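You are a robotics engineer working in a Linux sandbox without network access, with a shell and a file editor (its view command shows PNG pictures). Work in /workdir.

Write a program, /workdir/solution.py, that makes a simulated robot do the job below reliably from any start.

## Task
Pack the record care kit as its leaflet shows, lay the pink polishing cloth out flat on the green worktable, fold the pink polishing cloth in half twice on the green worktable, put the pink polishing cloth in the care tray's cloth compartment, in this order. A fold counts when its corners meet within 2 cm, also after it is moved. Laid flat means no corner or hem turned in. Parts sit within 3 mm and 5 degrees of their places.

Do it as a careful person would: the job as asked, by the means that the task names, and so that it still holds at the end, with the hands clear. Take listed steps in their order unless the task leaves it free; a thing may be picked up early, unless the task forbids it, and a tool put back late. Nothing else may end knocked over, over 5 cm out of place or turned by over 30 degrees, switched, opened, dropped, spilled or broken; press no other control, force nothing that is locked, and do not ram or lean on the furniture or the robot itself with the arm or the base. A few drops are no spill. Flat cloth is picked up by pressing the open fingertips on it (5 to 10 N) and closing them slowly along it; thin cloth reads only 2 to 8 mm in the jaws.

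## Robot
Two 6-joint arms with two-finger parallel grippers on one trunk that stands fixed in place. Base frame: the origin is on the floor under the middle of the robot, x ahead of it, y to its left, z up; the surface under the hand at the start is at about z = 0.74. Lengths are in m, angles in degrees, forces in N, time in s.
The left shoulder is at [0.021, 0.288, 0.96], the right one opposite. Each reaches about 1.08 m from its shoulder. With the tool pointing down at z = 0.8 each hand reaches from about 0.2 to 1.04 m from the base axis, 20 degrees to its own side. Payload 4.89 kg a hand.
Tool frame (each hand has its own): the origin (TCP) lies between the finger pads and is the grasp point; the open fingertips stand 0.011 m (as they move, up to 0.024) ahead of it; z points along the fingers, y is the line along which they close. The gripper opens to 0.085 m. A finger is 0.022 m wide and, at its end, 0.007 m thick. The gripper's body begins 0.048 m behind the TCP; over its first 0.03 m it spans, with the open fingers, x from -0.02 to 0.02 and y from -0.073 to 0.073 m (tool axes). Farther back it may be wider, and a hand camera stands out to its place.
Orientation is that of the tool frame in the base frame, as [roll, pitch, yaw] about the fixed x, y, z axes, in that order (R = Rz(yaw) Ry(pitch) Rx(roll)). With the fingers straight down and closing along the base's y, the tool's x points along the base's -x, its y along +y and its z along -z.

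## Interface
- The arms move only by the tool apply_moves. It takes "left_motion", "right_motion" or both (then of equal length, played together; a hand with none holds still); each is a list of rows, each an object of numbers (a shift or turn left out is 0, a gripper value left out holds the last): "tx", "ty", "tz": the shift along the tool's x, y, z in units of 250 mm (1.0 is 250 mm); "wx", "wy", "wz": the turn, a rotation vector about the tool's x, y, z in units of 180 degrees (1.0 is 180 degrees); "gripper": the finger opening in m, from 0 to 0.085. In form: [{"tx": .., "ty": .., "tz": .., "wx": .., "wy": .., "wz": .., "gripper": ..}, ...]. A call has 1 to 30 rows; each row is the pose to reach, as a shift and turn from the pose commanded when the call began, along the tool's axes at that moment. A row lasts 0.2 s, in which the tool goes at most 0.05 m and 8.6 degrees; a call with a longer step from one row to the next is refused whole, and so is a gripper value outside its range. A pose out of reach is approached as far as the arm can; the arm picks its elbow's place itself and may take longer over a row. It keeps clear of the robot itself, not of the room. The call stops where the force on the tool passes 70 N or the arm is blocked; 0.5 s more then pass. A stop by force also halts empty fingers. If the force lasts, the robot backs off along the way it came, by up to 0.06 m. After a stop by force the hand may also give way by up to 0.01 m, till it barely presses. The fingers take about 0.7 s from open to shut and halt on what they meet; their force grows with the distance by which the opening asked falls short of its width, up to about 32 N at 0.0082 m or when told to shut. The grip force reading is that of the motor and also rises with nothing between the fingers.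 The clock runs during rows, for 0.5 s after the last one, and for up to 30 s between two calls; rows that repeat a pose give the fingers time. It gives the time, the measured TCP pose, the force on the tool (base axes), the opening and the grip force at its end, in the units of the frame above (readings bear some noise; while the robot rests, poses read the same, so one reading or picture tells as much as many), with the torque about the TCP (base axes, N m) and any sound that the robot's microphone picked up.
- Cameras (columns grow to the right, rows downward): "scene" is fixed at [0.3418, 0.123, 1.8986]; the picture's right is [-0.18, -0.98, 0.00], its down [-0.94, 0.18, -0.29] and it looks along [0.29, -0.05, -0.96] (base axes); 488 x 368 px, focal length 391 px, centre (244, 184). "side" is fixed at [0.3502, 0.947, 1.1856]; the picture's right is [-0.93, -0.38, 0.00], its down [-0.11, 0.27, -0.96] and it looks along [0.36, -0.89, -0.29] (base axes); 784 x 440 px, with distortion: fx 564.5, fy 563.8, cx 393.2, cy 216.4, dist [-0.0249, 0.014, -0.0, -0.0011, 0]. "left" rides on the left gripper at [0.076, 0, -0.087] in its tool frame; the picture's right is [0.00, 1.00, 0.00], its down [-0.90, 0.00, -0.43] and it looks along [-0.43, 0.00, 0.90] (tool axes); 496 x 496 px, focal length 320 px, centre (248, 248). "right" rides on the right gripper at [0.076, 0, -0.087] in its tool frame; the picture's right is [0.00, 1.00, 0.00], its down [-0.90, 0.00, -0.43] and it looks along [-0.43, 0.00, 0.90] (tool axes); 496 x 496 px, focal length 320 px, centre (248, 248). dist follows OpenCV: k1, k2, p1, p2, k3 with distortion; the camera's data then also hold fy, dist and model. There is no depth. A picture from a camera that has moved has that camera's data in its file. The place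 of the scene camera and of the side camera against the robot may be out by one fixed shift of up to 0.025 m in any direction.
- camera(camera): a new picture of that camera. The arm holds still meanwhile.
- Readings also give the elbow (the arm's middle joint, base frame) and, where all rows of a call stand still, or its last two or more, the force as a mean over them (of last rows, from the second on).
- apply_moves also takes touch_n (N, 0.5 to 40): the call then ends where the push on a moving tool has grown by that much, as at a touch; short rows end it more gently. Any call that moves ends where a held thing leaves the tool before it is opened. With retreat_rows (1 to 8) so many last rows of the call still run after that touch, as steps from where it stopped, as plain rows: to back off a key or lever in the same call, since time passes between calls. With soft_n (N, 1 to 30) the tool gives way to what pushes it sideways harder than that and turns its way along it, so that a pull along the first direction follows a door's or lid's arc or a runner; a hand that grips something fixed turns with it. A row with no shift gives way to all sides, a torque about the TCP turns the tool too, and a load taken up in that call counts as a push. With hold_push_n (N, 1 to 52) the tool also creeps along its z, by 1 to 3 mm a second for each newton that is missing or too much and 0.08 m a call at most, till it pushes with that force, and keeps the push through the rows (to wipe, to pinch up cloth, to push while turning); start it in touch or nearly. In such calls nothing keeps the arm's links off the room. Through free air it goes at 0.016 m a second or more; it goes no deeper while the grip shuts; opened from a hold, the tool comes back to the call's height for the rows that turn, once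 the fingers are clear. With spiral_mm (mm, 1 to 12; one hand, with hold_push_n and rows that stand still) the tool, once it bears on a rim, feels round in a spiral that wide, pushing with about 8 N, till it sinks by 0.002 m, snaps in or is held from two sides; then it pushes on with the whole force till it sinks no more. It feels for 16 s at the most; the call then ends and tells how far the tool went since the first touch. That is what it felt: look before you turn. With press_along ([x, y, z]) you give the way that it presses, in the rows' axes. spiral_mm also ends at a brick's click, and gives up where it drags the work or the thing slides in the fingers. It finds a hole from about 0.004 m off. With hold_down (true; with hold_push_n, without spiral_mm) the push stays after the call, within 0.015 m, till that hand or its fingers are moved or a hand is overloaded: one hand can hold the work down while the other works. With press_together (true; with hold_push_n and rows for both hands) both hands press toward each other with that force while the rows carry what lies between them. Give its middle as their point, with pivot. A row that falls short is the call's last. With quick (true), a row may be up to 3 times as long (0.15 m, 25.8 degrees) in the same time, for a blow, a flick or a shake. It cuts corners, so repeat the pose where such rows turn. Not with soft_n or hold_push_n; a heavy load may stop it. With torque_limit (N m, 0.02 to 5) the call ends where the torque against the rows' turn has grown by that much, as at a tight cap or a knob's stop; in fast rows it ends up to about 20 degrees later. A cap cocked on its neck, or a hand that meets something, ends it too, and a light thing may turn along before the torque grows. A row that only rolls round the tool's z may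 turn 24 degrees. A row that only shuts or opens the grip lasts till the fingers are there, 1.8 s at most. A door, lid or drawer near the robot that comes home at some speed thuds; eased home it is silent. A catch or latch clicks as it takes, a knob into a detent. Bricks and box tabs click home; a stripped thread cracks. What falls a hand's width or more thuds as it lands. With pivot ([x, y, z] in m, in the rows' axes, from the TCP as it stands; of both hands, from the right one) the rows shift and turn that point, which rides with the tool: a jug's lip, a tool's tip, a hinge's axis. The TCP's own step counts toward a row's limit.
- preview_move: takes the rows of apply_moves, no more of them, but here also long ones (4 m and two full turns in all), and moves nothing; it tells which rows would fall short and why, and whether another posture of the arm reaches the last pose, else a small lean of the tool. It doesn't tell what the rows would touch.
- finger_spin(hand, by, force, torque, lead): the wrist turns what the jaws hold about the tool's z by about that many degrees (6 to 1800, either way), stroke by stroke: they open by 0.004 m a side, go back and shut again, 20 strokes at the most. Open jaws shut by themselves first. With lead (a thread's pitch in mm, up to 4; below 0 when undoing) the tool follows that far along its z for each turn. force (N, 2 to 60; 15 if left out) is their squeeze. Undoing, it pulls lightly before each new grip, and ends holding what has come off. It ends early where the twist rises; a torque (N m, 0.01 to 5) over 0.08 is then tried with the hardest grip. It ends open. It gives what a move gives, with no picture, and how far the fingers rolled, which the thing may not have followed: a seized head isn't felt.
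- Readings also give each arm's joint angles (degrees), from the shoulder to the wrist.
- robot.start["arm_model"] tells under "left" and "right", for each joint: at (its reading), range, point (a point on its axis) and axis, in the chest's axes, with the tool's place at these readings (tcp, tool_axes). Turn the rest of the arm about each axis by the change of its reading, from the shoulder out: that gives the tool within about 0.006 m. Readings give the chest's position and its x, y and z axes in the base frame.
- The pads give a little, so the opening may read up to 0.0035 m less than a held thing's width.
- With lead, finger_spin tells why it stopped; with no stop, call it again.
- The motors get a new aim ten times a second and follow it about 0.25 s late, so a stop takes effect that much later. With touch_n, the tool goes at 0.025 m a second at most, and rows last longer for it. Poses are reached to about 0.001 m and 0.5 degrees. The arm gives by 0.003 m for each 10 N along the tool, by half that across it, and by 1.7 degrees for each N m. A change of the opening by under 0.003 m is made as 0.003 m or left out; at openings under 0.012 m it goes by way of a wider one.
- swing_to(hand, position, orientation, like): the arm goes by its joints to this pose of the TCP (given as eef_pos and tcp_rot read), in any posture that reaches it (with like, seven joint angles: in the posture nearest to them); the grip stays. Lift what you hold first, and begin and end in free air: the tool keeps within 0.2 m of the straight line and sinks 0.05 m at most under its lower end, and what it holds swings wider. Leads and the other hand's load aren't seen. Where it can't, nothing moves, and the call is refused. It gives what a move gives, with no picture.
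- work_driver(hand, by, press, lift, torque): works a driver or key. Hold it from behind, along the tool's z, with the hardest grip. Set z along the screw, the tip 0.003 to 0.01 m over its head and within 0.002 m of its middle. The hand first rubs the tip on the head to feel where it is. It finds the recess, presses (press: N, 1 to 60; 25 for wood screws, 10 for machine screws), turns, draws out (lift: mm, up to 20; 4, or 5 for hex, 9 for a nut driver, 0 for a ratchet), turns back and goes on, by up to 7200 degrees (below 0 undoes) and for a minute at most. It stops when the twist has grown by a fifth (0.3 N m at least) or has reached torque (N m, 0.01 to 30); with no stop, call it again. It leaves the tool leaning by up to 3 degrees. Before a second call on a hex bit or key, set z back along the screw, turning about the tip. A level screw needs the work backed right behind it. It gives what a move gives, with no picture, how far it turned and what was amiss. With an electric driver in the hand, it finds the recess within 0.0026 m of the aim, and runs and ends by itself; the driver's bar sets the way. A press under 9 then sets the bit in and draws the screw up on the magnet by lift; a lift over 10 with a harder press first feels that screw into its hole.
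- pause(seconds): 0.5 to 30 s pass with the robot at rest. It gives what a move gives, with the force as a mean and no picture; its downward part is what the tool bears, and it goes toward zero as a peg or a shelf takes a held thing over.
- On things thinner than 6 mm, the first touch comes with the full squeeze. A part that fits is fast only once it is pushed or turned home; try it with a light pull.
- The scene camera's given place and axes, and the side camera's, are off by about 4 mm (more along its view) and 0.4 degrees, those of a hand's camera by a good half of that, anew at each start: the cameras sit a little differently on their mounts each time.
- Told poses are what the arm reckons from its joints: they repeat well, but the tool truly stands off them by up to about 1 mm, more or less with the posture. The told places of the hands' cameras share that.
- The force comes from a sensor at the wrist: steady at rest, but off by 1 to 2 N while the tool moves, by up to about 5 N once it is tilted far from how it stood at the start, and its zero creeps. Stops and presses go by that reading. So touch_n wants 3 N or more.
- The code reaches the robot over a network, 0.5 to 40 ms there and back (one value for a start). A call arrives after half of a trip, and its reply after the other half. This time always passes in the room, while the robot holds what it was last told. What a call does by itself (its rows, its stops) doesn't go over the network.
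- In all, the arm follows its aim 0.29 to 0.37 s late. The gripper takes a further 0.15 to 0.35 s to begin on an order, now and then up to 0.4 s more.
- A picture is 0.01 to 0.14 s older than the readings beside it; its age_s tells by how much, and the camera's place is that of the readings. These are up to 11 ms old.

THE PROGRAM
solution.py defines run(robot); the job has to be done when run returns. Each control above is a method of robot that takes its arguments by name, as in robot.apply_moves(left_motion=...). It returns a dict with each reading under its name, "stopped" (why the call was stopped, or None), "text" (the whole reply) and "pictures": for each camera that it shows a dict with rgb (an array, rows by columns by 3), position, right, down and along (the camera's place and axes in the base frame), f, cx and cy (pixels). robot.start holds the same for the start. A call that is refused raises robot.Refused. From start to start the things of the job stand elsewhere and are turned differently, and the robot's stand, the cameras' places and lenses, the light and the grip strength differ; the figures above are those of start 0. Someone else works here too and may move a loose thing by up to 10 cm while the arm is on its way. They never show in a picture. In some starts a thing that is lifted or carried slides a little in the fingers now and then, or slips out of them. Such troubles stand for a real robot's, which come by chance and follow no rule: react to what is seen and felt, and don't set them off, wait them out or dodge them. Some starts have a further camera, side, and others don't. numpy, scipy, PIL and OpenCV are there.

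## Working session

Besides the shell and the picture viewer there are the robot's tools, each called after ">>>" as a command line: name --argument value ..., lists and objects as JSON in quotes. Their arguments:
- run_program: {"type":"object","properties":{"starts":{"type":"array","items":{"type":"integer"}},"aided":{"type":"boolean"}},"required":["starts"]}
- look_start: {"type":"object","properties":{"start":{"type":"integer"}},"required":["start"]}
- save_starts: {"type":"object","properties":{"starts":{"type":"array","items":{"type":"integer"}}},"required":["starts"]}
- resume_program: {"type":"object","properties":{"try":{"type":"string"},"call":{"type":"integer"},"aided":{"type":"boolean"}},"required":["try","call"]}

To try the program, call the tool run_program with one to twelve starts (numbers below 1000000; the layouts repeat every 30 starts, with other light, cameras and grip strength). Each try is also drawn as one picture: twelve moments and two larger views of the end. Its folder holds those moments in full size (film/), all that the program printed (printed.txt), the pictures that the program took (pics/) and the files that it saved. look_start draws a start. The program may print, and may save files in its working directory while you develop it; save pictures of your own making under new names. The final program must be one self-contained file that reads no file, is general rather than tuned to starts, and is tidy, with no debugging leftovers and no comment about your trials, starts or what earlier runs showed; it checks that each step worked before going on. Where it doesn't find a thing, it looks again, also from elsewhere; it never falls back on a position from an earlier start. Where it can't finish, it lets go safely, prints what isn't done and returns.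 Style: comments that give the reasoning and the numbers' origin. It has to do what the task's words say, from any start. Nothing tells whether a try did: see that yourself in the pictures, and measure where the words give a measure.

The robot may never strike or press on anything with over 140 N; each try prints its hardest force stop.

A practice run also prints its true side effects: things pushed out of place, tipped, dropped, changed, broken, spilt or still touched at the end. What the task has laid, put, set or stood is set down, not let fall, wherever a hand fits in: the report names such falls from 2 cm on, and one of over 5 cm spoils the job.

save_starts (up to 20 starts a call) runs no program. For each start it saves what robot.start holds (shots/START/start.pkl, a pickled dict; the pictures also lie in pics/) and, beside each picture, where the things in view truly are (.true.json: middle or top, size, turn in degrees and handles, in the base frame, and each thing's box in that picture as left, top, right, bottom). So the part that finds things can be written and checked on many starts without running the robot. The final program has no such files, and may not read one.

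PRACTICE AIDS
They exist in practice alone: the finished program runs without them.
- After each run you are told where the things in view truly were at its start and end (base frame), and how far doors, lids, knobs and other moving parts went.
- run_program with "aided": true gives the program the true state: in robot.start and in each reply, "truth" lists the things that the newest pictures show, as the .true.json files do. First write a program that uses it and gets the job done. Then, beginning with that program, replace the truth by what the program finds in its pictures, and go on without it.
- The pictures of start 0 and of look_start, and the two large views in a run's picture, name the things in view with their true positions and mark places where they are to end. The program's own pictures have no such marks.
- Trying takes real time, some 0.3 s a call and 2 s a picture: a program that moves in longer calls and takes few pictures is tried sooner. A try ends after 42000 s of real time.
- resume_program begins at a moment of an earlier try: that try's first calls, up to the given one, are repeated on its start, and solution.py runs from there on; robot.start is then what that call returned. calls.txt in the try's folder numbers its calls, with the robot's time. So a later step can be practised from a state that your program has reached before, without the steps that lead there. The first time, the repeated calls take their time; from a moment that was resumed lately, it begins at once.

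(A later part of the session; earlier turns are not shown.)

```bash
cd /workdir && ls src dev runs | head -150 && cat dev/cx.py dev/x6.py
```

```text
dev:
base0.py
base1.py
build.sh
c0.py
colstat.py
coltab.py
cx.py
e1.py
e2.py
e3.py
e4.py
e5.py
e6.py
e7.py
e8.py
g1.py
g10.py
g11.py
g2.py
g3.py
g4.py
g5.py
g6.py
g7.py
g8.py
g9.py
ins.py
lg.sh
lib.py
m1.py
mock.py
mont.py
mounts.pkl
ov.py
ov2.py
p1.py
p2.py
prof.py
res.sh
s1.py
sh.py
shim.py
trace.py
tray_fit.py
util.py
v1.py
x1.py
x2.py
x3.py
x4.py
x5.py
x6.py
x7.py

runs:
003_start8
004_start0
005_start0
006_start0
006_start11
006_start18
007_start11
007_start18
008_start18
009_start18
010_start18
011_start18
013_start0
013_start12
013_start13
013_start27
013_start8
014_start0
014_start12
014_start13
014_start8
016_start1
016_start12
016_start13
016_start16
016_start21
016_start23
016_start28
016_start8
017_start23
018_start18
019_start18
020_start18
021_start18
022_start18
023_start18
024_start18
025_start18

src:
00_head.py
10_arms.py
18_colour.py
20_view.py
25_kit.py
30_shape.py
32_parts.py
40_fit.py
42_tray.py
44_search.py
50_bench.py
55_pack.py
60_outline.py

# ---- cloth experiment helpers
def cloth(r, cam='side', tag=''):
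    r.tag = tag; r.camera(cam); t = TRUTH['pink polishing cloth']; C = np.array(t['own_corners'])
    log('CLOTH', tag, (C * 1000).round().astype(int).tolist(), t['lies_open'], t['top_z'], {k: v for k, v in t.items() if k not in ('name', 'box', 'centre', 'corners', 'own_corners', 'lies_open', 'top_z')})
    return C
def tips(xy, z, yaw, g, lean=(0, 0)):
    f = tool([xy[0], xy[1], z], yaw, lean); return shifted(f, -f[:3, 2] * fingertip(g) + UP * 0.011 * abs(f[2, 0]))
def pinch(a, spots, force=6, slow=0.0, z=TABLE_Z):
    "spots: hand -> (xy, yaw, g, lean)"
    g = {h: s[2] for h, s in spots.items()}
    at = lambda dz: {h: tips(s[0], z + dz, s[1], s[2], s[3] if len(s) > 3 else (0, 0)) for h, s in spots.items()}
    ok = a.move(grip=g, **{h: [at(0.08)[h], at(0.03)[h]] for h in spots})
    ok = ok and a.play({h: [at(dz)[h] for dz in (0.015, 0.004, -0.0005, -0.0005)] for h in spots})
    steps = [None, None] + ([float(v) for v in np.arange(max(g.values()) - slow, 0.0119, -slow)] if slow else []) + [0.0]
    a.play({h: [a.aim[h]] * len(steps) for h in spots}, {h: steps for h in spots}, hold_push_n=force)
    log('PINCH', ok, {h: a.gap(h) for h in spots})
    return all(a.gap(h) > 0.0007 for h in spots)
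def why(a, **g):
    tr = a.route(g, step=0.25, turn=60.0)
    t = a.robot._r.preview_move(**{h + '_motion': a.rows(h, k) for h, k in tr.items()})['text']
    return '.' if 'fall short' not in t else 'B' if 'body' in t else 'A' if 'other' in t else 'x', t
def topview(r, a, c, tag, hand='left'):
    other = {'left': 'right', 'right': 'left'}[hand]
    a.move(**{h: at_height(a.aim[h], max(0.86, a.aim[h][2, 3])) for h in HANDS})
    a.travel(grip={hand: WIDE_OPEN}, **{hand: overlook(c, 0.33), other: tool([c[0], c[1] + (0.38 if other == 'left' else -0.38), 0.98])})
    return cloth(r, hand, tag)
def pinch(a, spots, force=7, slow=0.004, z=TABLE_Z, rest=0.002):
    "spots: hand -> (xy, yaw, g, lean); smooth closing"
    g = {h: s[2] for h, s in spots.items()}
    at = lambda dz: {h: tips(s[0], z + dz, s[1], s[2], s[3] if len(s) > 3 else (0, 0)) for h, s in spots.items()}
    ok = a.move(grip=g, **{h: [at(0.08)[h], at(0.03)[h]] for h in spots})
    ok = ok and a.play({h: [at(dz)[h] for dz in (0.015, 0.005, rest, rest)] for h in spots})
    steps = [None] * 3 + ([float(v) for v in np.arange(max(g.values()) - slow, 0.0119, -slow)] if slow else []) + [0.0]
    n = len(steps)
    a.play({h: [shifted(a.aim[h], a.aim[h][:3, 0] * 0.0002 * (min(i, n - 2) % 2)) for i in range(n)] for h in spots}, {h: steps for h in spots}, hold_push_n=force)
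    log('PINCH', ok, {h: a.gap(h) for h in spots})
    return all(a.gap(h) > 0.0007 for h in spots)
def drape(a, hands, u, length, drag=0.035, lean=0, floor=TABLE_Z, low=0.006):
    "lower what hangs from the hands, moving along u"
    P = {h: a.aim[h] for h in hands}; u3 = np.array([*u, 0]); tr = {}
    for h in hands:
        tip = apply(P[h], [0, 0, 0.024]); tr[h] = []
        for s in list(np.linspace(0.1, 1, 10)) + [1.15, 1.3]:
            t = min(s, 1); z = floor + low + (length - low) * (1 - t) ** 1.3
            p = tip + u3 * ((length + 0.01) * t + drag * (s - t) / 0.3); p[2] = z
            R = spin([-u[1], u[0], 0], lean * t) @ P[h][:3, :3]
            tr[h].append(pose(p - R[:, 2] * 0.024, R))
    return a.move(step=0.03, **tr)
def scoop(a, h, edge, out, depth=0.022, outside=0.006, force=6, z=TABLE_Z, flip=False, slow=True):
    "one finger on the cloth `depth` inside the edge and still; the other comes in from the table"
    g = depth + outside; c0 = edge + out * (outside - depth) / 2; yaw = bearing(out) + (90 if flip else -90)
    at = lambda dz: tips(c0, z + dz, yaw, g)
    a.move(grip={h: g}, **{h: [at(0.08), at(0.03)]}); a.play({h: [at(dz) for dz in (0.015, 0.005, 0.0, 0.0)]})
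    steps = [g] * 3 + ([float(v) for v in np.arange(g - 0.008, 0.0119, -0.008)] if slow else []) + [0.0]
    a.play({h: [a.aim[h] for s in steps]}, {h: steps}, hold_push_n=force)
    log('SCOOP', a.gap(h)); return a.gap(h) > 0.0007
def arc(a, ends, height, lean=0, n=12, dyaw={}, part=(0, 1), P={}):
    if part[0] == 0: P.clear(); P.update({h: a.aim[h] for h in ends})
    tr = {}
    for h, e in ends.items():
        t0 = apply(P[h], [0, 0, 0.024]); u = unit((e - t0)[:2]); tr[h] = []
        for s in np.arange(int(n * part[0]) + 1, int(n * part[1]) + 1) / n:
            p = t0 + (e - t0) * (1 - np.cos(np.pi * s)) / 2 + UP * height * np.sin(np.pi * s)
            R = spin([-u[1], u[0], 0], lean * s) @ spin(UP, dyaw.get(h, 0) * s) @ P[h][:3, :3]
            tr[h].append(pose(p - R[:, 2] * 0.024, R))
    return a.move(**tr)
def look(r, hand, tag=''):
    r.tag = tag; p = r.camera(hand)['pictures'][hand]; t = TRUTH['pink polishing cloth']
    o = Outline.find(View(p, np.eye(4), r.last[hand + '_finger_gap'])); q = o.quad()
    log('LOOK', tag, (q * 1000).round().astype(int).tolist(), 'sides', (dist(q, np.roll(q, -1, 0)) * 1000).round(), 'area %.4f' % o.area, o.real.all()); return o
def straddle(q, k, c):
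    out = -unit(unit(q[(k + 1) % 4] - q[k]) + unit(q[k - 1] - q[k]))
    return q[k] - c * out, bearing(-out), 2 * (c + 0.011) + 0.012, 3 * out
def trial(r, a, h, spot, name, **kw):
    t0 = _time.time(); ok = pinch(a, {h: spot}, **kw); z = a.pose(h)[2, 3]; P = a.aim[h]; g = a.gap(h)
    a.move(**{h: shifted(P, [0, 0, 0.035])}); C = cloth(r, h, name); log('TRIAL', name, 'gap', g, a.gap(h), 'z', z, 'corner z', C[:, 2], 'real %.0f' % (_time.time() - t0))
    a.move(step=0.02, **{h: shifted(P, [0, 0, 0.004])}); a.set_grip(**{h: 0.04}); a.move(**{h: shifted(P, [0, 0, 0.05])})
    return cloth(r, 'side', 'after')
def open_corner(C, i, j, k, c, margin=0.014, lean=0):
    along = unit((C[i] - C[k])[:2]); side = left_of(along); side = side * np.sign(side[1]); out = unit(along + side)
    tip = along * max(C[i, :2] @ along, C[j, :2] @ along) + side * max(C[i, :2] @ side, C[j, :2] @ side)
    return tip - c * out, bearing(-out), min(2 * (c + 0.011) + margin, 0.085), lean * out
def scoop2(a, h, edge, out, depth=0.03, outside=0.008, roll=8, force=8, flip=False, step=0.008):
    "inner finger still on the cloth; the outer one sweeps the edge up against it"
    g = depth + outside; inner = edge - out * depth; yaw = bearing(out) + (90 if flip else -90)
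    def at(dz, g):
        f = tips(inner + out * g / 2, TABLE_Z + dz + (g / 2 + 0.004) * np.sin(np.radians(roll)), yaw, g, roll * out); return f
    a.move(grip={h: g}, **{h: [at(0.08, g), at(0.03, g)]}); a.play({h: [at(dz, g) for dz in (0.015, 0.005, -0.001, -0.001)]})
    gs = [g] * 2 + [float(v) for v in np.arange(g - step, 0.0119, -step)]; P = a.aim[h]
    tr = [shifted(P, [*-out * (g - v) / 2, 0]) for v in gs] + [shifted(P, [*-out * (g - 0.006) / 2, 0])] * 2
    a.play({h: tr}, {h: gs + [0.0, 0.0]}, hold_push_n=force)
    if a.gap(h) > 0.012: a.play({h: [a.aim[h]] * 2}, {h: [None, 0.0]}, hold_push_n=force)
    log('SCOOP', a.gap(h)); return a.gap(h) > 0.0007
def carry_packet(r, a, o, u, **kw):
    q = o.quad(); k = np.argmax([(q[i] + q[i - 1]) @ u for i in range(4)]); edge = (q[k] + q[k - 1]) / 2; out = -left_of(unit(q[k] - q[k - 1]))
    ok = scoop2(a, 'right', edge, out, **kw); cloth(r, 'right', 'scooped')
    if not ok: return
    P = a.aim['right']; a.move(step=0.03, right=[shifted(P, [*-0.02 * out, 0.05]), shifted(P, [*-0.06 * out, 0.10]), shifted(P, [*-0.08 * out, 0.145])]); cloth(r, 'side', 'hanging'); cloth(r, 'right')
    drape(a, ['right'], out, 0.12, drag=0.025, lean=10, low=0.008); cloth(r, 'side', 'draped')
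    e = apply(a.aim['right'], [0, 0, 0.024]); a.set_grip(right=0.035)
    topview(r, a, e[:2] - 0.05 * out, 'carried', 'right'); cloth(r); return look(r, 'right', 'carried')
def fold1(r, a):
    C = cloth(r, tag='start'); c = C.mean(0)
    ml, mr = (C[0] + C[1])[:2] / 2, (C[2] + C[3])[:2] / 2; u = unit(ml - mr)
    if not pinch(a, {'left': (ml - 0.009 * u, bearing(-u), 0.030), 'right': (mr + 0.009 * u, bearing(u), 0.030)}, slow=0.009): return
    a.move(step=0.04, **{h: shifted(a.aim[h], [0, 0, 0.135]) for h in HANDS})
    m = (a.aim['left'][:3, 3] + a.aim['right'][:3, 3]) / 2; P = dict(a.aim)
    def turned(s): 
        T = pose(m + s * np.array([0, 0.05, 0]), spin(UP, -75 * s)) @ pose(-m); return {h: T @ P[h] for h in HANDS}
    ok = a.move(**{h: [turned(s)[h] for s in np.arange(1, 11) / 10] for h in HANDS}); log(ok); cloth(r, 'side', 'turned')
    ok = drape(a, HANDS, toward(-75), 0.115, lean=30); log(ok); cloth(r, 'side', 'laid')
    a.set_grip(left=0.025, right=0.025)
    a.move(**{h: backed_off(a.aim[h], 0.04) for h in HANDS})
    topview(r, a, np.array([0.5, 0.21]), 'fold1', 'right')
    return look(r, 'right', 'fold1')
def fold2(r, a, o, short=0.022, c=0.014, height=0.07):
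    q = o.quad(); far = np.argsort(-q[:, 0])[:2]; ks = dict(zip(HANDS, sorted(far, key=lambda k: -q[k, 1])))
    tgt = {'left': q[(ks['left'] + 1) % 4], 'right': q[ks['right'] - 1]}
    sp = {h: straddle(q, k, c) for h, k in ks.items()}
    k = ks['right']; along = unit(q[k] - q[k - 1]); out = -left_of(along)
    sp['right'] = (q[k] - 0.009 * along - 0.008 * out, bearing(-along), 0.036, 5 * out)
    sp['left'] = (*sp['left'][:2], 0.07, (0, 0))
    a.move(left=tool([*sp['left'][0] + [0, 0.1], 0.9], sp['left'][1]), right=tool([*sp['right'][0] - [0, 0.1], 0.9], sp['right'][1]))
    ok = pinch(a, sp, 16, 0, rest=-0.001); cloth(r, 'left', 'pinched2'); cloth(r, 'right')
    if not ok: return
    ends = {}
    for h, k in ks.items():
        u = unit(tgt[h] - q[k]); p = sp[h][0]; ends[h] = np.array([*p + u * ((tgt[h] - p) @ u - short), TABLE_Z + 0.012])
    dy = {'left': 90, 'right': 0}
    arc(a, ends, height, 0, dyaw=dy, part=(0, .5)); cloth(r, 'side', 'mid'); 
    arc(a, ends, height, 0, dyaw=dy, part=(.5, 1)); cloth(r, 'side', 'end'); cloth(r, 'left'); cloth(r, 'right')
    a.set_grip(left=0.025, right=0.025); cloth(r, 'left', 'open')
    a.move(**{h: shifted(a.aim[h], [*(0.015 * -toward(a.split(h, a.aim[h])[1])), 0.04]) for h in HANDS})
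    topview(r, a, (tgt['left'] + tgt['right']) / 2 + [0.06, 0], 'fold2', 'right'); cloth(r)
    return look(r, 'right', 'fold2')
def run(robot):
    r = Spy(robot); a = Arms(r); r.last = robot.pause(seconds=0.5); o = look(r, 'right'); o = fold2(r, a, o, 0.012)
    C = np.array(TRUTH['pink polishing cloth']['own_corners'])
    if np.ptp(C[:, :2], axis=0).max() < 0.06: carry_packet(r, a, o, np.array([1., 0]))
```

```bash
cd /workdir && wc -l src/*.py && cat src/00_head.py src/10_arms.py
```

```text
   93 src/00_head.py
  138 src/10_arms.py
   55 src/18_colour.py
  157 src/20_view.py
   36 src/25_kit.py
  124 src/30_shape.py
   30 src/32_parts.py
   32 src/40_fit.py
   94 src/42_tray.py
  185 src/44_search.py
  163 src/50_bench.py
  358 src/55_pack.py
   77 src/60_outline.py
 1542 total
"""Pack the record care kit, lay the polishing cloth flat, fold it twice and stow it.

Lengths are in metres and angles in degrees; poses are 4 x 4 matrices in the base frame.
"""
import collections
import copy
import functools
import itertools

import cv2
import numpy as np
from scipy import ndimage, optimize
from scipy.spatial.transform import Rotation

HANDS = ("left", "right")
UP = np.array([0.0, 0.0, 1.0])


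class GiveUp(Exception):
    """A step cannot be finished; the message says what is left undone."""


# ------------------------------------------------------------------------------------------------
# Geometry
# ------------------------------------------------------------------------------------------------

def unit(vector):
    vector = np.asarray(vector, float)
    return vector / np.maximum(np.linalg.norm(vector, axis=-1, keepdims=True), 1e-12)


def dist(a, b):
    return np.linalg.norm(np.asarray(a) - np.asarray(b), axis=-1)


def wrap(angle, period=360.0):
    return (angle + period / 2) % period - period / 2


def bearing(vector):
    return np.degrees(np.arctan2(vector[1], vector[0]))


def toward(angle):
    """The level unit vector with that bearing, as (x, y)."""
    return np.array([np.cos(np.radians(angle)), np.sin(np.radians(angle))])


def spin(axis, angle):
    return Rotation.from_rotvec(unit(axis) * np.radians(angle)).as_matrix()


def angle_between(a, b):
    return np.degrees(np.arccos(np.clip(unit(a) @ unit(b), -1.0, 1.0)))


def swing(a, b):
    """The smallest rotation that takes direction a to direction b."""
    axis = np.cross(a, b)
    return spin(axis if np.linalg.norm(axis) > 1e-9 else [1, 0, 0], angle_between(a, b))


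def pose(position, rotation=np.eye(3)):
    result = np.eye(4)
    result[:3, :3], result[:3, 3] = rotation, position
    return result


def shifted(frame, shift):
    return pose(frame[:3, 3] + shift, frame[:3, :3])


def at_height(frame, z):
    return pose([*frame[:2, 3], z], frame[:3, :3])


def apply(frame, points):
    return np.asarray(points) @ frame[:3, :3].T + frame[:3, 3]


def inverse(frame):
    return pose(-frame[:3, :3].T @ frame[:3, 3], frame[:3, :3].T)


def nudged(frame, change):
    """The frame shifted by change[:3] and turned about its own origin by the vector change[3:]."""
    return pose(frame[:3, 3] + change[:3], Rotation.from_rotvec(change[3:]).as_matrix() @ frame[:3, :3])


def turn_between(a, b):
    return np.degrees(Rotation.from_matrix(a[:3, :3].T @ b[:3, :3]).magnitude())


# ------------------------------------------------------------------------------------------------
# Arms
# ------------------------------------------------------------------------------------------------

DOWN = np.diag([-1.0, 1.0, -1.0])   # fingers down, closing along y, camera on the robot's side
WIDE_OPEN = 0.085
WRIST_OFFSET = 0.133                # the wrist lies this far beside the arm's plane (arm_model)
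WRIST_RANGE = 168.0                 # the last joint has +-175 degrees


def tool(position, yaw=0.0, lean=(0.0, 0.0)):
    """Fingers down, turned by yaw; lean is a level vector (degrees long) that the body tips toward."""
    return pose(position, spin([-lean[1], lean[0], 0], np.hypot(*lean)) @ spin(UP, yaw) @ DOWN)


def fingertip(opening):
    """How far the fingertips stand ahead of the TCP: 11 mm open, 24 mm shut, on a 57 mm link's arc."""
    link = 0.05715
    return 0.024 - link * (0.9957 - np.sqrt(1 - ((opening / 2 - 0.0053) / link) ** 2))


class Arms:
    """Moves the hands through base-frame poses. Rows count from the last commanded pose, so that is kept."""

    def __init__(self, robot):
        self.robot = robot
        self.reply = robot.start
        self.axis = {hand: np.array(robot.start["arm_model"][hand]["point"][0][:2]) for hand in HANDS}
        self.aim = {hand: self.pose(hand) for hand in HANDS}

    def pose(self, hand):
        rotation = Rotation.from_euler("xyz", self.reply[hand + "_tcp_rot"], degrees=True)
        return pose(self.reply[hand + "_eef_pos"], rotation.as_matrix())

    def gap(self, hand):
        return self.reply[hand + "_finger_gap"]

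    def force(self, hand):
        return np.array(self.reply[hand + "_ft_force"])

    def slack_yaw(self, hand, position):
        """The yaw at which the wrist's last joint is in the middle of its range there."""
        reach = np.asarray(position)[:2] - self.axis[hand]
        beside = np.degrees(np.arcsin(min(WRIST_OFFSET / np.linalg.norm(reach), 0.9)))
        return bearing(reach) + (beside if hand == "left" else -beside)

    def split(self, hand, frame):
        """A tool pose's lean (a rotation vector) and its yaw, unwrapped into the wrist's range."""
        lean = swing(UP, -frame[:3, 2])
        middle = self.slack_yaw(hand, frame[:3, 3])
        yaw = bearing(-(lean.T @ frame[:3, 0]))
        return Rotation.from_matrix(lean).as_rotvec(), middle + wrap(yaw - middle)

    def wrist_allows(self, hand, frame):
        return abs(self.split(hand, frame)[1] - self.slack_yaw(hand, frame[:3, 3])) < WRIST_RANGE

    def rows_needed(self, hand, start, goal, step, turn):
        (lean_a, yaw_a), (lean_b, yaw_b) = self.split(hand, start), self.split(hand, goal)
        sweep = np.degrees(dist(lean_a, lean_b)), abs(yaw_b - yaw_a)
        angle = np.hypot(*sweep) + 0.4 * min(sweep)
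        return max(1, int(np.ceil(max(dist(start[:3, 3], goal[:3, 3]) / step, angle / turn))))

    def line(self, hand, start, goal, count):
        """Poses on the straight way to the goal; the yaw goes round the way that the wrist can."""
        (lean_a, yaw_a), (lean_b, yaw_b) = self.split(hand, start), self.split(hand, goal)
        return [pose(start[:3, 3] + s * (goal[:3, 3] - start[:3, 3]),
                     Rotation.from_rotvec(lean_a + s * (lean_b - lean_a)).as_matrix()
                     @ spin(UP, yaw_a + s * (yaw_b - yaw_a)) @ DOWN)
                for s in np.arange(1, count + 1) / count]

    def route(self, goals, step=0.048, turn=8.2):
        """For each hand, poses through its list of goals; both hands reach each goal together."""
        goals = {hand: way if isinstance(way, list) else [way] for hand, way in goals.items()}
        tracks = {hand: [self.aim[hand]] for hand in goals}
        for leg in zip(*goals.values()):
            count = max(self.rows_needed(hand, tracks[hand][-1], goal, step, turn)
                        for hand, goal in zip(goals, leg))
            for hand, goal in zip(goals, leg):
                tracks[hand] += self.line(hand, tracks[hand][-1], goal, count)
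        return {hand: track[1:] for hand, track in tracks.items()}

    def rows(self, hand, track, openings=None):
        rows = []
        for index, frame in enumerate(track):
            change = inverse(self.aim[hand]) @ frame
            values = [*change[:3, 3] / 0.25, *Rotation.from_matrix(change[:3, :3]).as_rotvec() / np.pi]
            rows.append(dict(zip(("tx", "ty", "tz", "wx", "wy", "wz"), map(float, values))))
            if openings is not None and openings[index] is not None:
                rows[-1]["gripper"] = float(np.clip(openings[index], 0.0, WIDE_OPEN))
        return rows

    def play(self, tracks, grip=None, **options):
        """Run the tracks, a pose a row, and tell whether they were run to their end.

        grip gives a hand's opening: one value for all rows, or a list with one for each.
        """
        count = len(next(iter(tracks.values())))
        openings = {hand: value if isinstance(value, list) else [value] * count
                    for hand, value in (grip or {}).items()}
        for first in range(0, count, 30):
            chunk = slice(first, first + 30)
            motions = {hand + "_motion": self.rows(hand, track[chunk], openings.get(hand, [None] * count)[chunk])
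                       for hand, track in tracks.items()}
            self.reply = self.robot.apply_moves(**motions, **options)
            goals = {hand: track[chunk][-1] for hand, track in tracks.items()}
            # A row that falls short ends the call without notice, so the poses are compared.
            arrived = not self.reply["stopped"] and all(
                dist(self.pose(hand)[:3, 3], goal[:3, 3]) < 0.006 and turn_between(self.pose(hand), goal) < 3
                for hand, goal in goals.items())
            # The commanded pose is never told. Readings scatter round it by 0.5 mm, so after a plain
            # move it is put halfway between goal and reading, and errors die away instead of adding up.
            for hand, goal in goals.items():
                plain = arrived and "hold_push_n" not in options
                self.aim[hand] = self.line(hand, goal, self.pose(hand), 2)[0] if plain else self.pose(hand)
            if not arrived:
                return False
        return True

    def move(self, grip=None, step=0.048, turn=8.2, settle=0, options=None, **goals):
        """Straight moves through the given poses (left=..., right=...), then `settle` rows at rest."""
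        tracks = {hand: track + track[-1:] * settle for hand, track in self.route(goals, step, turn).items()}
        return self.play(tracks, grip, **(options or {}))

    def travel(self, grip=None, **goals):
        """A brisk move through free air, with a row at rest so that a picture can follow."""
        return self.move(grip, step=0.075, turn=20.0, settle=1, options={"quick": True}, **goals)

    def set_grip(self, **openings):
        return self.play({hand: [self.aim[hand]] for hand in openings}, openings)

    def can_reach(self, **goals):
        """Whether the hands would get through these poses, by the robot's own preview."""
        tracks = self.route(goals, step=0.25, turn=60.0)
        reply = self.robot.preview_move(**{hand + "_motion": self.rows(hand, track)
                                           for hand, track in tracks.items()})
        return not any("fall short" in key for key in reply)
```

```bash
cd /workdir && cat src/18_colour.py src/20_view.py src/25_kit.py src/42_tray.py
```

```text
# ------------------------------------------------------------------------------------------------
# Colours
# ------------------------------------------------------------------------------------------------

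# Each surface's usual RGB; the spread of log(R/G), log(B/G) and log brightness; and the correlation
# of the first two. Sampled from hand-camera pictures in varied light, shade and glare.
COLOURS = {
    "table": ((117, 136, 114), (0.04, 0.05, 0.22), -0.7),
    "board": ((168, 148, 123), (0.04, 0.05, 0.22), -0.8),
    "wood": ((160, 117, 78), (0.04, 0.07, 0.25), -0.8),
    "foam": ((78, 73, 71), (0.04, 0.05, 0.18), -0.8),
    "pink": ((135, 60, 80), (0.12, 0.08, 0.35), 0.5),
    "green": ((54, 98, 56), (0.16, 0.09, 0.30), -0.1),
    "lime": ((186, 201, 74), (0.05, 0.16, 0.20), 0.2),
    "walnut": ((100, 72, 57), (0.06, 0.06, 0.32), -0.7),
    "velvet": ((50, 30, 30), (0.12, 0.08, 0.35), 0.0),
    "purple": ((105, 70, 135), (0.12, 0.23, 0.38), 0.8),
    "black": ((40, 36, 34), (0.05, 0.08, 0.35), -0.7),
    "display": ((146, 145, 121), (0.04, 0.05, 0.26), -0.7),
    "silver": ((135, 128, 130), (0.05, 0.10, 0.45), -0.5),
    "red": ((156, 65, 58), (0.30, 0.08, 0.50), 0.3),
    "yellow": ((152, 120, 34), (0.05, 0.16, 0.22), -0.4),
    "orange": ((160, 82, 34), (0.09, 0.20, 0.28), -0.8),
    "blue": ((42, 71, 131), (0.11, 0.12, 0.25), -0.8),
    "brass": ((128, 90, 32), (0.08, 0.17, 0.36), -0.7),
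    "white": ((181, 175, 173), (0.05, 0.06, 0.25), -0.6),
    "label": ((130, 127, 120), (0.06, 0.07, 0.28), -0.6),
}
COLOUR_NAMES = list(COLOURS)
GROUNDS = ("table", "board", "wood", "foam")


def colour_odds():
    """For each RGB (6 bits a channel) and surface: the chance that it is that one and not the ground."""
    def features(rgb):
        red, green, blue = np.log(np.asarray(rgb, np.float32) + 10).T
        return np.stack([red - green, blue - green, (red + green + blue) / 3], -1)

    grid = features(np.indices((64, 64, 64)).reshape(3, -1).T * 4 + 2)
    density = {}
    for name, (rgb, spread, correlation) in COLOURS.items():
        a, b, light = ((grid - features(rgb)) / spread).T
        away = (a * a - 2 * correlation * a * b + b * b) / (1 - correlation ** 2) + light ** 2
        # Student's t with 6 degrees of freedom: glare and shade make long tails.
        density[name] = 0.07 * (1 + away / 6) ** -4.5 / (np.prod(spread) * np.sqrt(1 - correlation ** 2))
    # The constant stands for anything else. Parts mostly stand on the table or the board.
    any_ground = sum(density[name] for name in GROUNDS) + 0.2
    usual_ground = density["table"] + density["board"] + 0.3 * density["wood"] + 0.1 * density["foam"] + 0.1
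    return np.column_stack([density[name] / (any_ground if name in GROUNDS else usual_ground + density[name])
                            for name in COLOURS]).astype(np.float32)


ODDS = colour_odds()


# ------------------------------------------------------------------------------------------------
# Pictures
# ------------------------------------------------------------------------------------------------

GAMMA = 2.2
TABLE_Z = 0.740
BOARD_Z = 0.749                     # the work board under the tray is 9 mm thick
CAMERA_IN_TOOL = pose([0.076, 0.0, -0.087],
                      np.column_stack([[0, 1, 0], unit([-0.903, 0, -0.43]), unit([-0.43, 0, 0.903])]))


def hand_blocks(opening):
    """The gripper as convex blocks in its tool frame, each given by its eight corners.

    Pad and body sizes are those of the data sheet; the links between them thicken outward.
    """
    half, tip = opening / 2, fingertip(opening)
    knuckle = max(half + 0.031, 0.064)
    stations = [(tip, 0.011, half, half + 0.007), (tip - 0.018, 0.011, half, half + 0.009),
                (tip - 0.040, 0.015, half, half + 0.020), (-0.048, 0.020, 0.004, knuckle)]
    blocks = [[(x * width, side * y, z) for z, width, inner, outer in pair for x in (-1, 1) for y in (inner, outer)]
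              for side in (-1, 1) for pair in zip(stations, stations[1:])]
    for xs, y, zs in (((-0.020, 0.020), knuckle, (-0.048, -0.078)), ((-0.040, 0.040), 0.060, (-0.078, -0.16))):
        blocks.append([(x, side * y, z) for z in zs for x in xs for side in (-1, 1)])
    return np.array(blocks)


class View:
    """A picture with its camera. `mount` corrects the told place of a hand camera."""

    def __init__(self, picture, mount=np.eye(4), opening=None):
        self.rgb = picture["rgb"].astype(np.float32)
        self.told = pose(picture["position"], np.column_stack([picture[k] for k in ("right", "down", "along")]))
        self.told[:3, :3] = Rotation.from_matrix(self.told[:3, :3]).as_matrix()
        self.frame = self.told @ mount
        self.focal = picture["f"]
        self.centre = np.array([picture["cx"], picture["cy"]]) - 0.5
        self.clear = np.ones(self.rgb.shape[:2], np.float32)
        if opening is not None:
            for block in hand_blocks(opening)[:-1]:
                self.hide(apply(self.told @ inverse(CAMERA_IN_TOOL), block), margin=9)
        self.smooth = cv2.GaussianBlur(self.rgb, (0, 0), 1.0)
        self.light = cv2.GaussianBlur((self.rgb / 255) ** GAMMA, (0, 0), 0.8)
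        self.code = ((self.smooth.astype(np.int32) >> 2) @ [4096, 64, 1]).astype(np.int32)

    def odds(self, name):
        return ODDS[self.code, COLOUR_NAMES.index(name)]

    def odds_at(self, pixels, colours):
        """The odds of these colours (by index) at these pixels; zero where the view is blocked."""
        column, row = np.moveaxis(np.clip(np.rint(pixels).astype(int), 0, len(self.code) - 1), -1, 0)
        return ODDS[self.code[row, column], colours] * self.sees(pixels)

    def grain(self):
        """Edge directions as doubled-angle vectors, of length 1 on a clear edge: sharp, and spread out."""
        across, down = (cv2.Sobel(self.smooth, -1, *order) / 8 for order in ((1, 0), (0, 1)))
        field = np.dstack([(across ** 2 - down ** 2).mean(2), (2 * across * down).mean(2)])
        strength = np.linalg.norm(field, axis=2, keepdims=True)
        field /= strength + 0.5 * cv2.GaussianBlur(strength, (0, 0), 3.0)[..., None] + 3.0 ** 2
        return field, cv2.GaussianBlur(field, (0, 0), 1.5)

    @property
    def eye(self):
        return self.frame[:3, 3]

    def project(self, points, frame=None):
        frame = self.frame if frame is None else frame
        local = (np.asarray(points) - frame[:3, 3]) @ frame[:3, :3]
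        return local[..., :2] / np.maximum(local[..., 2:], 1e-3) * self.focal + self.centre

    def on_plane(self, pixels, z):
        """Where the rays through these pixels meet the level plane at height z."""
        flat = (np.asarray(pixels, float) - self.centre) / self.focal
        rays = np.concatenate([flat, np.ones_like(flat[..., :1])], -1) @ self.frame[:3, :3].T
        return self.eye + rays * ((z - self.eye[2]) / np.minimum(rays[..., 2:], -1e-3))

    def hide(self, points, margin=3):
        """Mark the outline of something convex as blocking the view."""
        hull = cv2.convexHull(np.clip(self.project(points), -5000, 5000).astype(np.int32))
        cv2.fillConvexPoly(self.clear, hull, 0.0)
        cv2.polylines(self.clear, [hull], True, 0.0, 2 * margin)

    @staticmethod
    def sample(image, pixels):
        """Bilinear values of an image at an array of pixels; zero outside it."""
        flat = np.asarray(pixels, np.float32).reshape(-1, 2)
        padded = np.resize(flat, (len(flat) // 1024 + 1, 1024, 2)) if len(flat) else np.zeros((1, 1, 2), np.float32)
        values = cv2.remap(image, padded, None, cv2.INTER_LINEAR)
        return values.reshape(-1, *image.shape[2:])[:len(flat)].reshape(np.shape(pixels)[:-1] + image.shape[2:])

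    def sees(self, pixels):
        return self.sample(self.clear, pixels) > 0.99

    def normals(self, points, tangents):
        """Pixels of points on edges, and the edges' normals in the picture."""
        pixels = self.project(points)
        along = unit(self.project(points + 1e-4 * tangents) - pixels)
        return pixels, along[:, ::-1] * [1, -1]

    def find_edges(self, pixels, normals, reach, strength):
        """Search along each normal for the nearest strong step.

        strength turns the colour steps (point, offset, rgb) into numbers. Returns the pixels found
        and a weight for each, from 0 (nothing there) to 1.
        """
        offsets = np.arange(-reach - 1, reach + 1.01, 0.5)
        line = pixels[:, None] + normals[:, None] * offsets[:, None]
        # The lens blurs light, not grey levels, so steps are found in linear light and then scaled back.
        light = self.sample(self.light, line)
        steps = strength((light[:, 2:] - light[:, :-2]) * 255 / GAMMA
                         / (light.mean(1, keepdims=True) + 0.005) ** (1 - 1 / GAMMA))
        offsets = offsets[2:-2]
        before, middle, after = steps[:, :-2], steps[:, 1:-1], steps[:, 2:]
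        peaks = np.where((middle >= before) & (middle > after), np.maximum(middle, 0), 0)
        best = np.argmax(np.sqrt(peaks) * np.exp(-0.5 * (offsets / (0.8 * reach)) ** 2), axis=1)
        a, b, c, height = (values[np.arange(len(best)), best] for values in (before, middle, after, peaks))
        found = offsets[best] + 0.25 * (a - c) / np.minimum(a - 2 * b + c, -1e-6) * (height > 0)
        weight = height ** 2 / (height ** 2 + 5.0 ** 2)     # grain makes steps of 1 or 2 grey levels
        return pixels + normals * found[:, None], weight * self.sees(line[:, 0]) * self.sees(line[:, -1])


def robust_step(residuals, size, weights, scale, stiffness=0.0):
    """The change of `size` numbers that best cancels residuals(change); those beyond `scale` count little."""
    base = residuals(np.zeros(size))
    slope = np.column_stack([(residuals(1e-5 * axis) - base) / 1e-5 for axis in np.eye(size)])
    change = np.zeros(size)
    for _ in range(4):
        trust = weights / (1 + ((base + slope @ change) / scale) ** 2)
        change = -np.linalg.solve(slope.T @ (slope * trust[:, None]) + np.eye(size) * (stiffness + 1e-3),
                                  slope.T @ (trust * base))
    return change


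class Plan:
    """A level grid on the table, for pictures straightened to a view from above."""

    def __init__(self, low, high, cell):
        self.low, self.cell = np.array(low, float), cell
        self.shape = tuple(np.ceil((np.array(high) - self.low) / cell).astype(int))
        self.points = self.place(np.moveaxis(np.indices(self.shape), 0, -1))

    def place(self, index):
        return self.low + np.asarray(index) * self.cell

    def index(self, points):
        return (np.asarray(points)[..., :2] - self.low) / self.cell

    def read(self, image, points):
        return View.sample(image.astype(np.float32), self.index(points)[..., ::-1])

    def straighten(self, view, image, z):
        """The image as it falls on the plane at height z, and where the view covers that plane."""
        pixels = view.project(np.dstack([self.points, np.full(self.shape, z)]))
        return view.sample(image, pixels), view.sees(pixels)


# ------------------------------------------------------------------------------------------------
# The kit
# ------------------------------------------------------------------------------------------------

# Heights in the tray. Its frame has z = 0 on the room's floor, and x along it toward the pockets.
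POCKET_FLOOR, FOAM_TOP, TRAY_TOP = 0.755, 0.765, 0.773
POCKET_DEPTH = FOAM_TOP - POCKET_FLOOR
TRAY_SIZE = np.array([0.420, 0.190])
POCKET_PLAY = 0.002                 # a pocket is this much wider than its part


def outline(size, spacing):
    """Points round a circle (size: diameter) or a rectangle (length, width), and their outward normals."""
    if len(size) == 1:
        outward = toward(np.linspace(0, 360, max(6, round(np.pi * size[0] / spacing)), endpoint=False)).T
        return outward * size[0] / 2, outward
    points, normals = [], []
    for outward in np.array([[1.0, 0], [0, 1], [-1, 0], [0, -1]]):
        count = max(2, round(abs(outward[::-1] @ size) / spacing))
        points.append((outward / 2 + outward[::-1] * ((np.arange(count)[:, None] + 0.5) / count - 0.5)) * size)
        normals.append(np.tile(outward, (count, 1)))
    return np.vstack(points), np.vstack(normals)


def outside(size, points):
    """How far points lie outside such an outline; negative within."""
    if len(size) == 1:
        return np.hypot(points[..., 0], points[..., 1]) - size[0] / 2
    return np.maximum(abs(points[..., 0]) - size[0] / 2, abs(points[..., 1]) - size[1] / 2)


def block_distance(across, above):
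    """Distance from an upright block, given how far a point lies outside its outline and its height range."""
    return np.hypot(np.maximum(across, 0), np.maximum(above, 0)) + np.minimum(np.maximum(across, above), 0)


# ------------------------------------------------------------------------------------------------
# Finding the tray
# ------------------------------------------------------------------------------------------------

# The tray's two dark bays as (middle along it, size).
FOAM_BAY = (0.084, np.array([0.238, 0.178]))
CLOTH_BAY = (-0.122, np.array([0.166, 0.178]))
WORK_AREA = ((0.15, -0.75), (1.00, 0.80))       # what the two hands reach of the table


def tray_borders(eye, filled):
    """Points on the borders between light wood and dark foam that show from there, each with the way to the wood."""
    points, ways = [], []
    for x, size in (FOAM_BAY, CLOTH_BAY):
        ring, outward = outline(size, 0.006)
        points.append(np.insert(ring + [x, 0], 2, TRAY_TOP, axis=1))
        ways.append(np.insert(outward, 2, 0, axis=1))
    for part in (part for part in KIT if part not in filled):
        size, local_eye = part.size + POCKET_PLAY, apply(inverse(part.pocket), eye)
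        ring, outward = (np.insert(values, 2, 0, axis=1) for values in outline(size, 0.005))
        # A pocket's wooden floor is bounded by its rim on the near side and by its wall's foot on the far side.
        near = ((local_eye - ring) * outward).sum(1) > 0
        ring[:, 2], other = np.where(near, POCKET_DEPTH, 0), np.where(near, 0, POCKET_DEPTH)
        through = ring + (local_eye - ring) * ((other - ring[:, 2]) / (local_eye[2] - ring[:, 2]))[:, None]
        shown = outside(size, through) < 1e-4
        points.append(apply(part.pocket, ring[shown]))
        ways.append(-outward[shown] @ part.pocket[:3, :3].T)
    return np.vstack(points), np.vstack(ways)


def match_tray(frame, view, reach, filled):
    """Like match_edges, for the tray's borders; it also tells which of them are in sight."""
    points, ways = tray_borders(apply(inverse(frame), view.eye), filled)
    pixels, normals = view.normals(apply(frame, points), np.cross(UP, ways) @ frame[:3, :3].T)
    normals *= np.sign(((view.project(apply(frame, points + 0.001 * ways)) - pixels) * normals).sum(1))[:, None]
    found, weight = view.find_edges(pixels, normals, reach, lambda steps: steps @ [0.8, 0.0, -0.5])
    return points, found, normals, weight, view.sees(pixels)


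def refine_tray(frame, views, filled=(), reaches=(7, 4, 3, 2, 2), mount=None):
    """Fit the tray's place to the views, and with `mount` the camera's seat on the hand as well.

    Returns the tray's frame, the mount, and the share of the borders in view that were met.
    """
    for reach in reaches:
        matches = [match_tray(frame, view, reach, filled) for view in views]

        def moved(change):
            return (nudged(frame, np.array([change[0], change[1], 0, 0, 0, change[2]])),
                    None if mount is None else nudged(mount, change[3:]))

        def residuals(change):
            trial, seat = moved(change)
            return np.concatenate([
                ((view.project(apply(trial, points), None if seat is None else view.told @ seat) - found) * normals).sum(1)
                for view, (points, found, normals, _, _) in zip(views, matches)])

        size = 3 if mount is None else 9
        weights = np.concatenate([match[3] for match in matches])
        change = robust_step(residuals, size, weights, reach / 4, np.array([1e4, 1e4, 1e2, *[1e4] * 3, *[1e3] * 3])[:size])
        met = weights @ (abs(residuals(change)) < 1.0) / max(sum(match[4].sum() for match in matches), 25.0)
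        frame, mount = moved(change)
        for view in views if mount is not None else ():
            view.frame = view.told @ mount
    return frame, mount, met


def search_tray(views, filled=(), near=None):
    """Slide and turn a drawing of the tray (light wood, dark foam) over the straightened views."""
    plan = Plan(*WORK_AREA, 0.003)
    total, cover = np.zeros((2, *plan.shape), np.float32)
    for view in views:
        image, seen = plan.straighten(view, view.odds("wood") + 0.3 * view.odds("board") - view.odds("foam"), 0.764)
        total, cover = total + image * seen, cover + seen
    image = total / np.maximum(cover, 1)
    stencil = Plan((-0.246, -0.246), (0.247, 0.247), plan.cell)
    drawing = np.where(outside(TRAY_SIZE, stencil.points) < 0, 1.5, 0.0)
    for x, size in (FOAM_BAY, CLOTH_BAY):
        drawing[outside(size, stencil.points - [x, 0]) < 0] = -1
    for part in KIT:
        within = outside(part.size, (stencil.points - part.pocket[:2, 3]) @ part.pocket[:2, :2]) < 0
        drawing[within] = 0 if part in filled else 1.5
    middle = tuple(stencil.index([0, 0]))
    padded = np.pad(image, int(middle[0]))
    best = []
    for yaw in np.arange(0, 360, 4.0) if near is None else bearing(near[:2, 0]) + np.arange(-48, 49, 4.0):
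        turned = cv2.warpAffine(drawing.astype(np.float32), cv2.getRotationMatrix2D(middle, yaw, 1), stencil.shape)
        scores = cv2.matchTemplate(padded, turned, cv2.TM_CCORR)
        cell = np.unravel_index(scores.argmax(), scores.shape)
        best.append((scores.max(), yaw, plan.place(cell)))
    _, yaw, place = max(best, key=lambda entry: entry[0])
    return pose([*place, 0], spin(UP, yaw))
```

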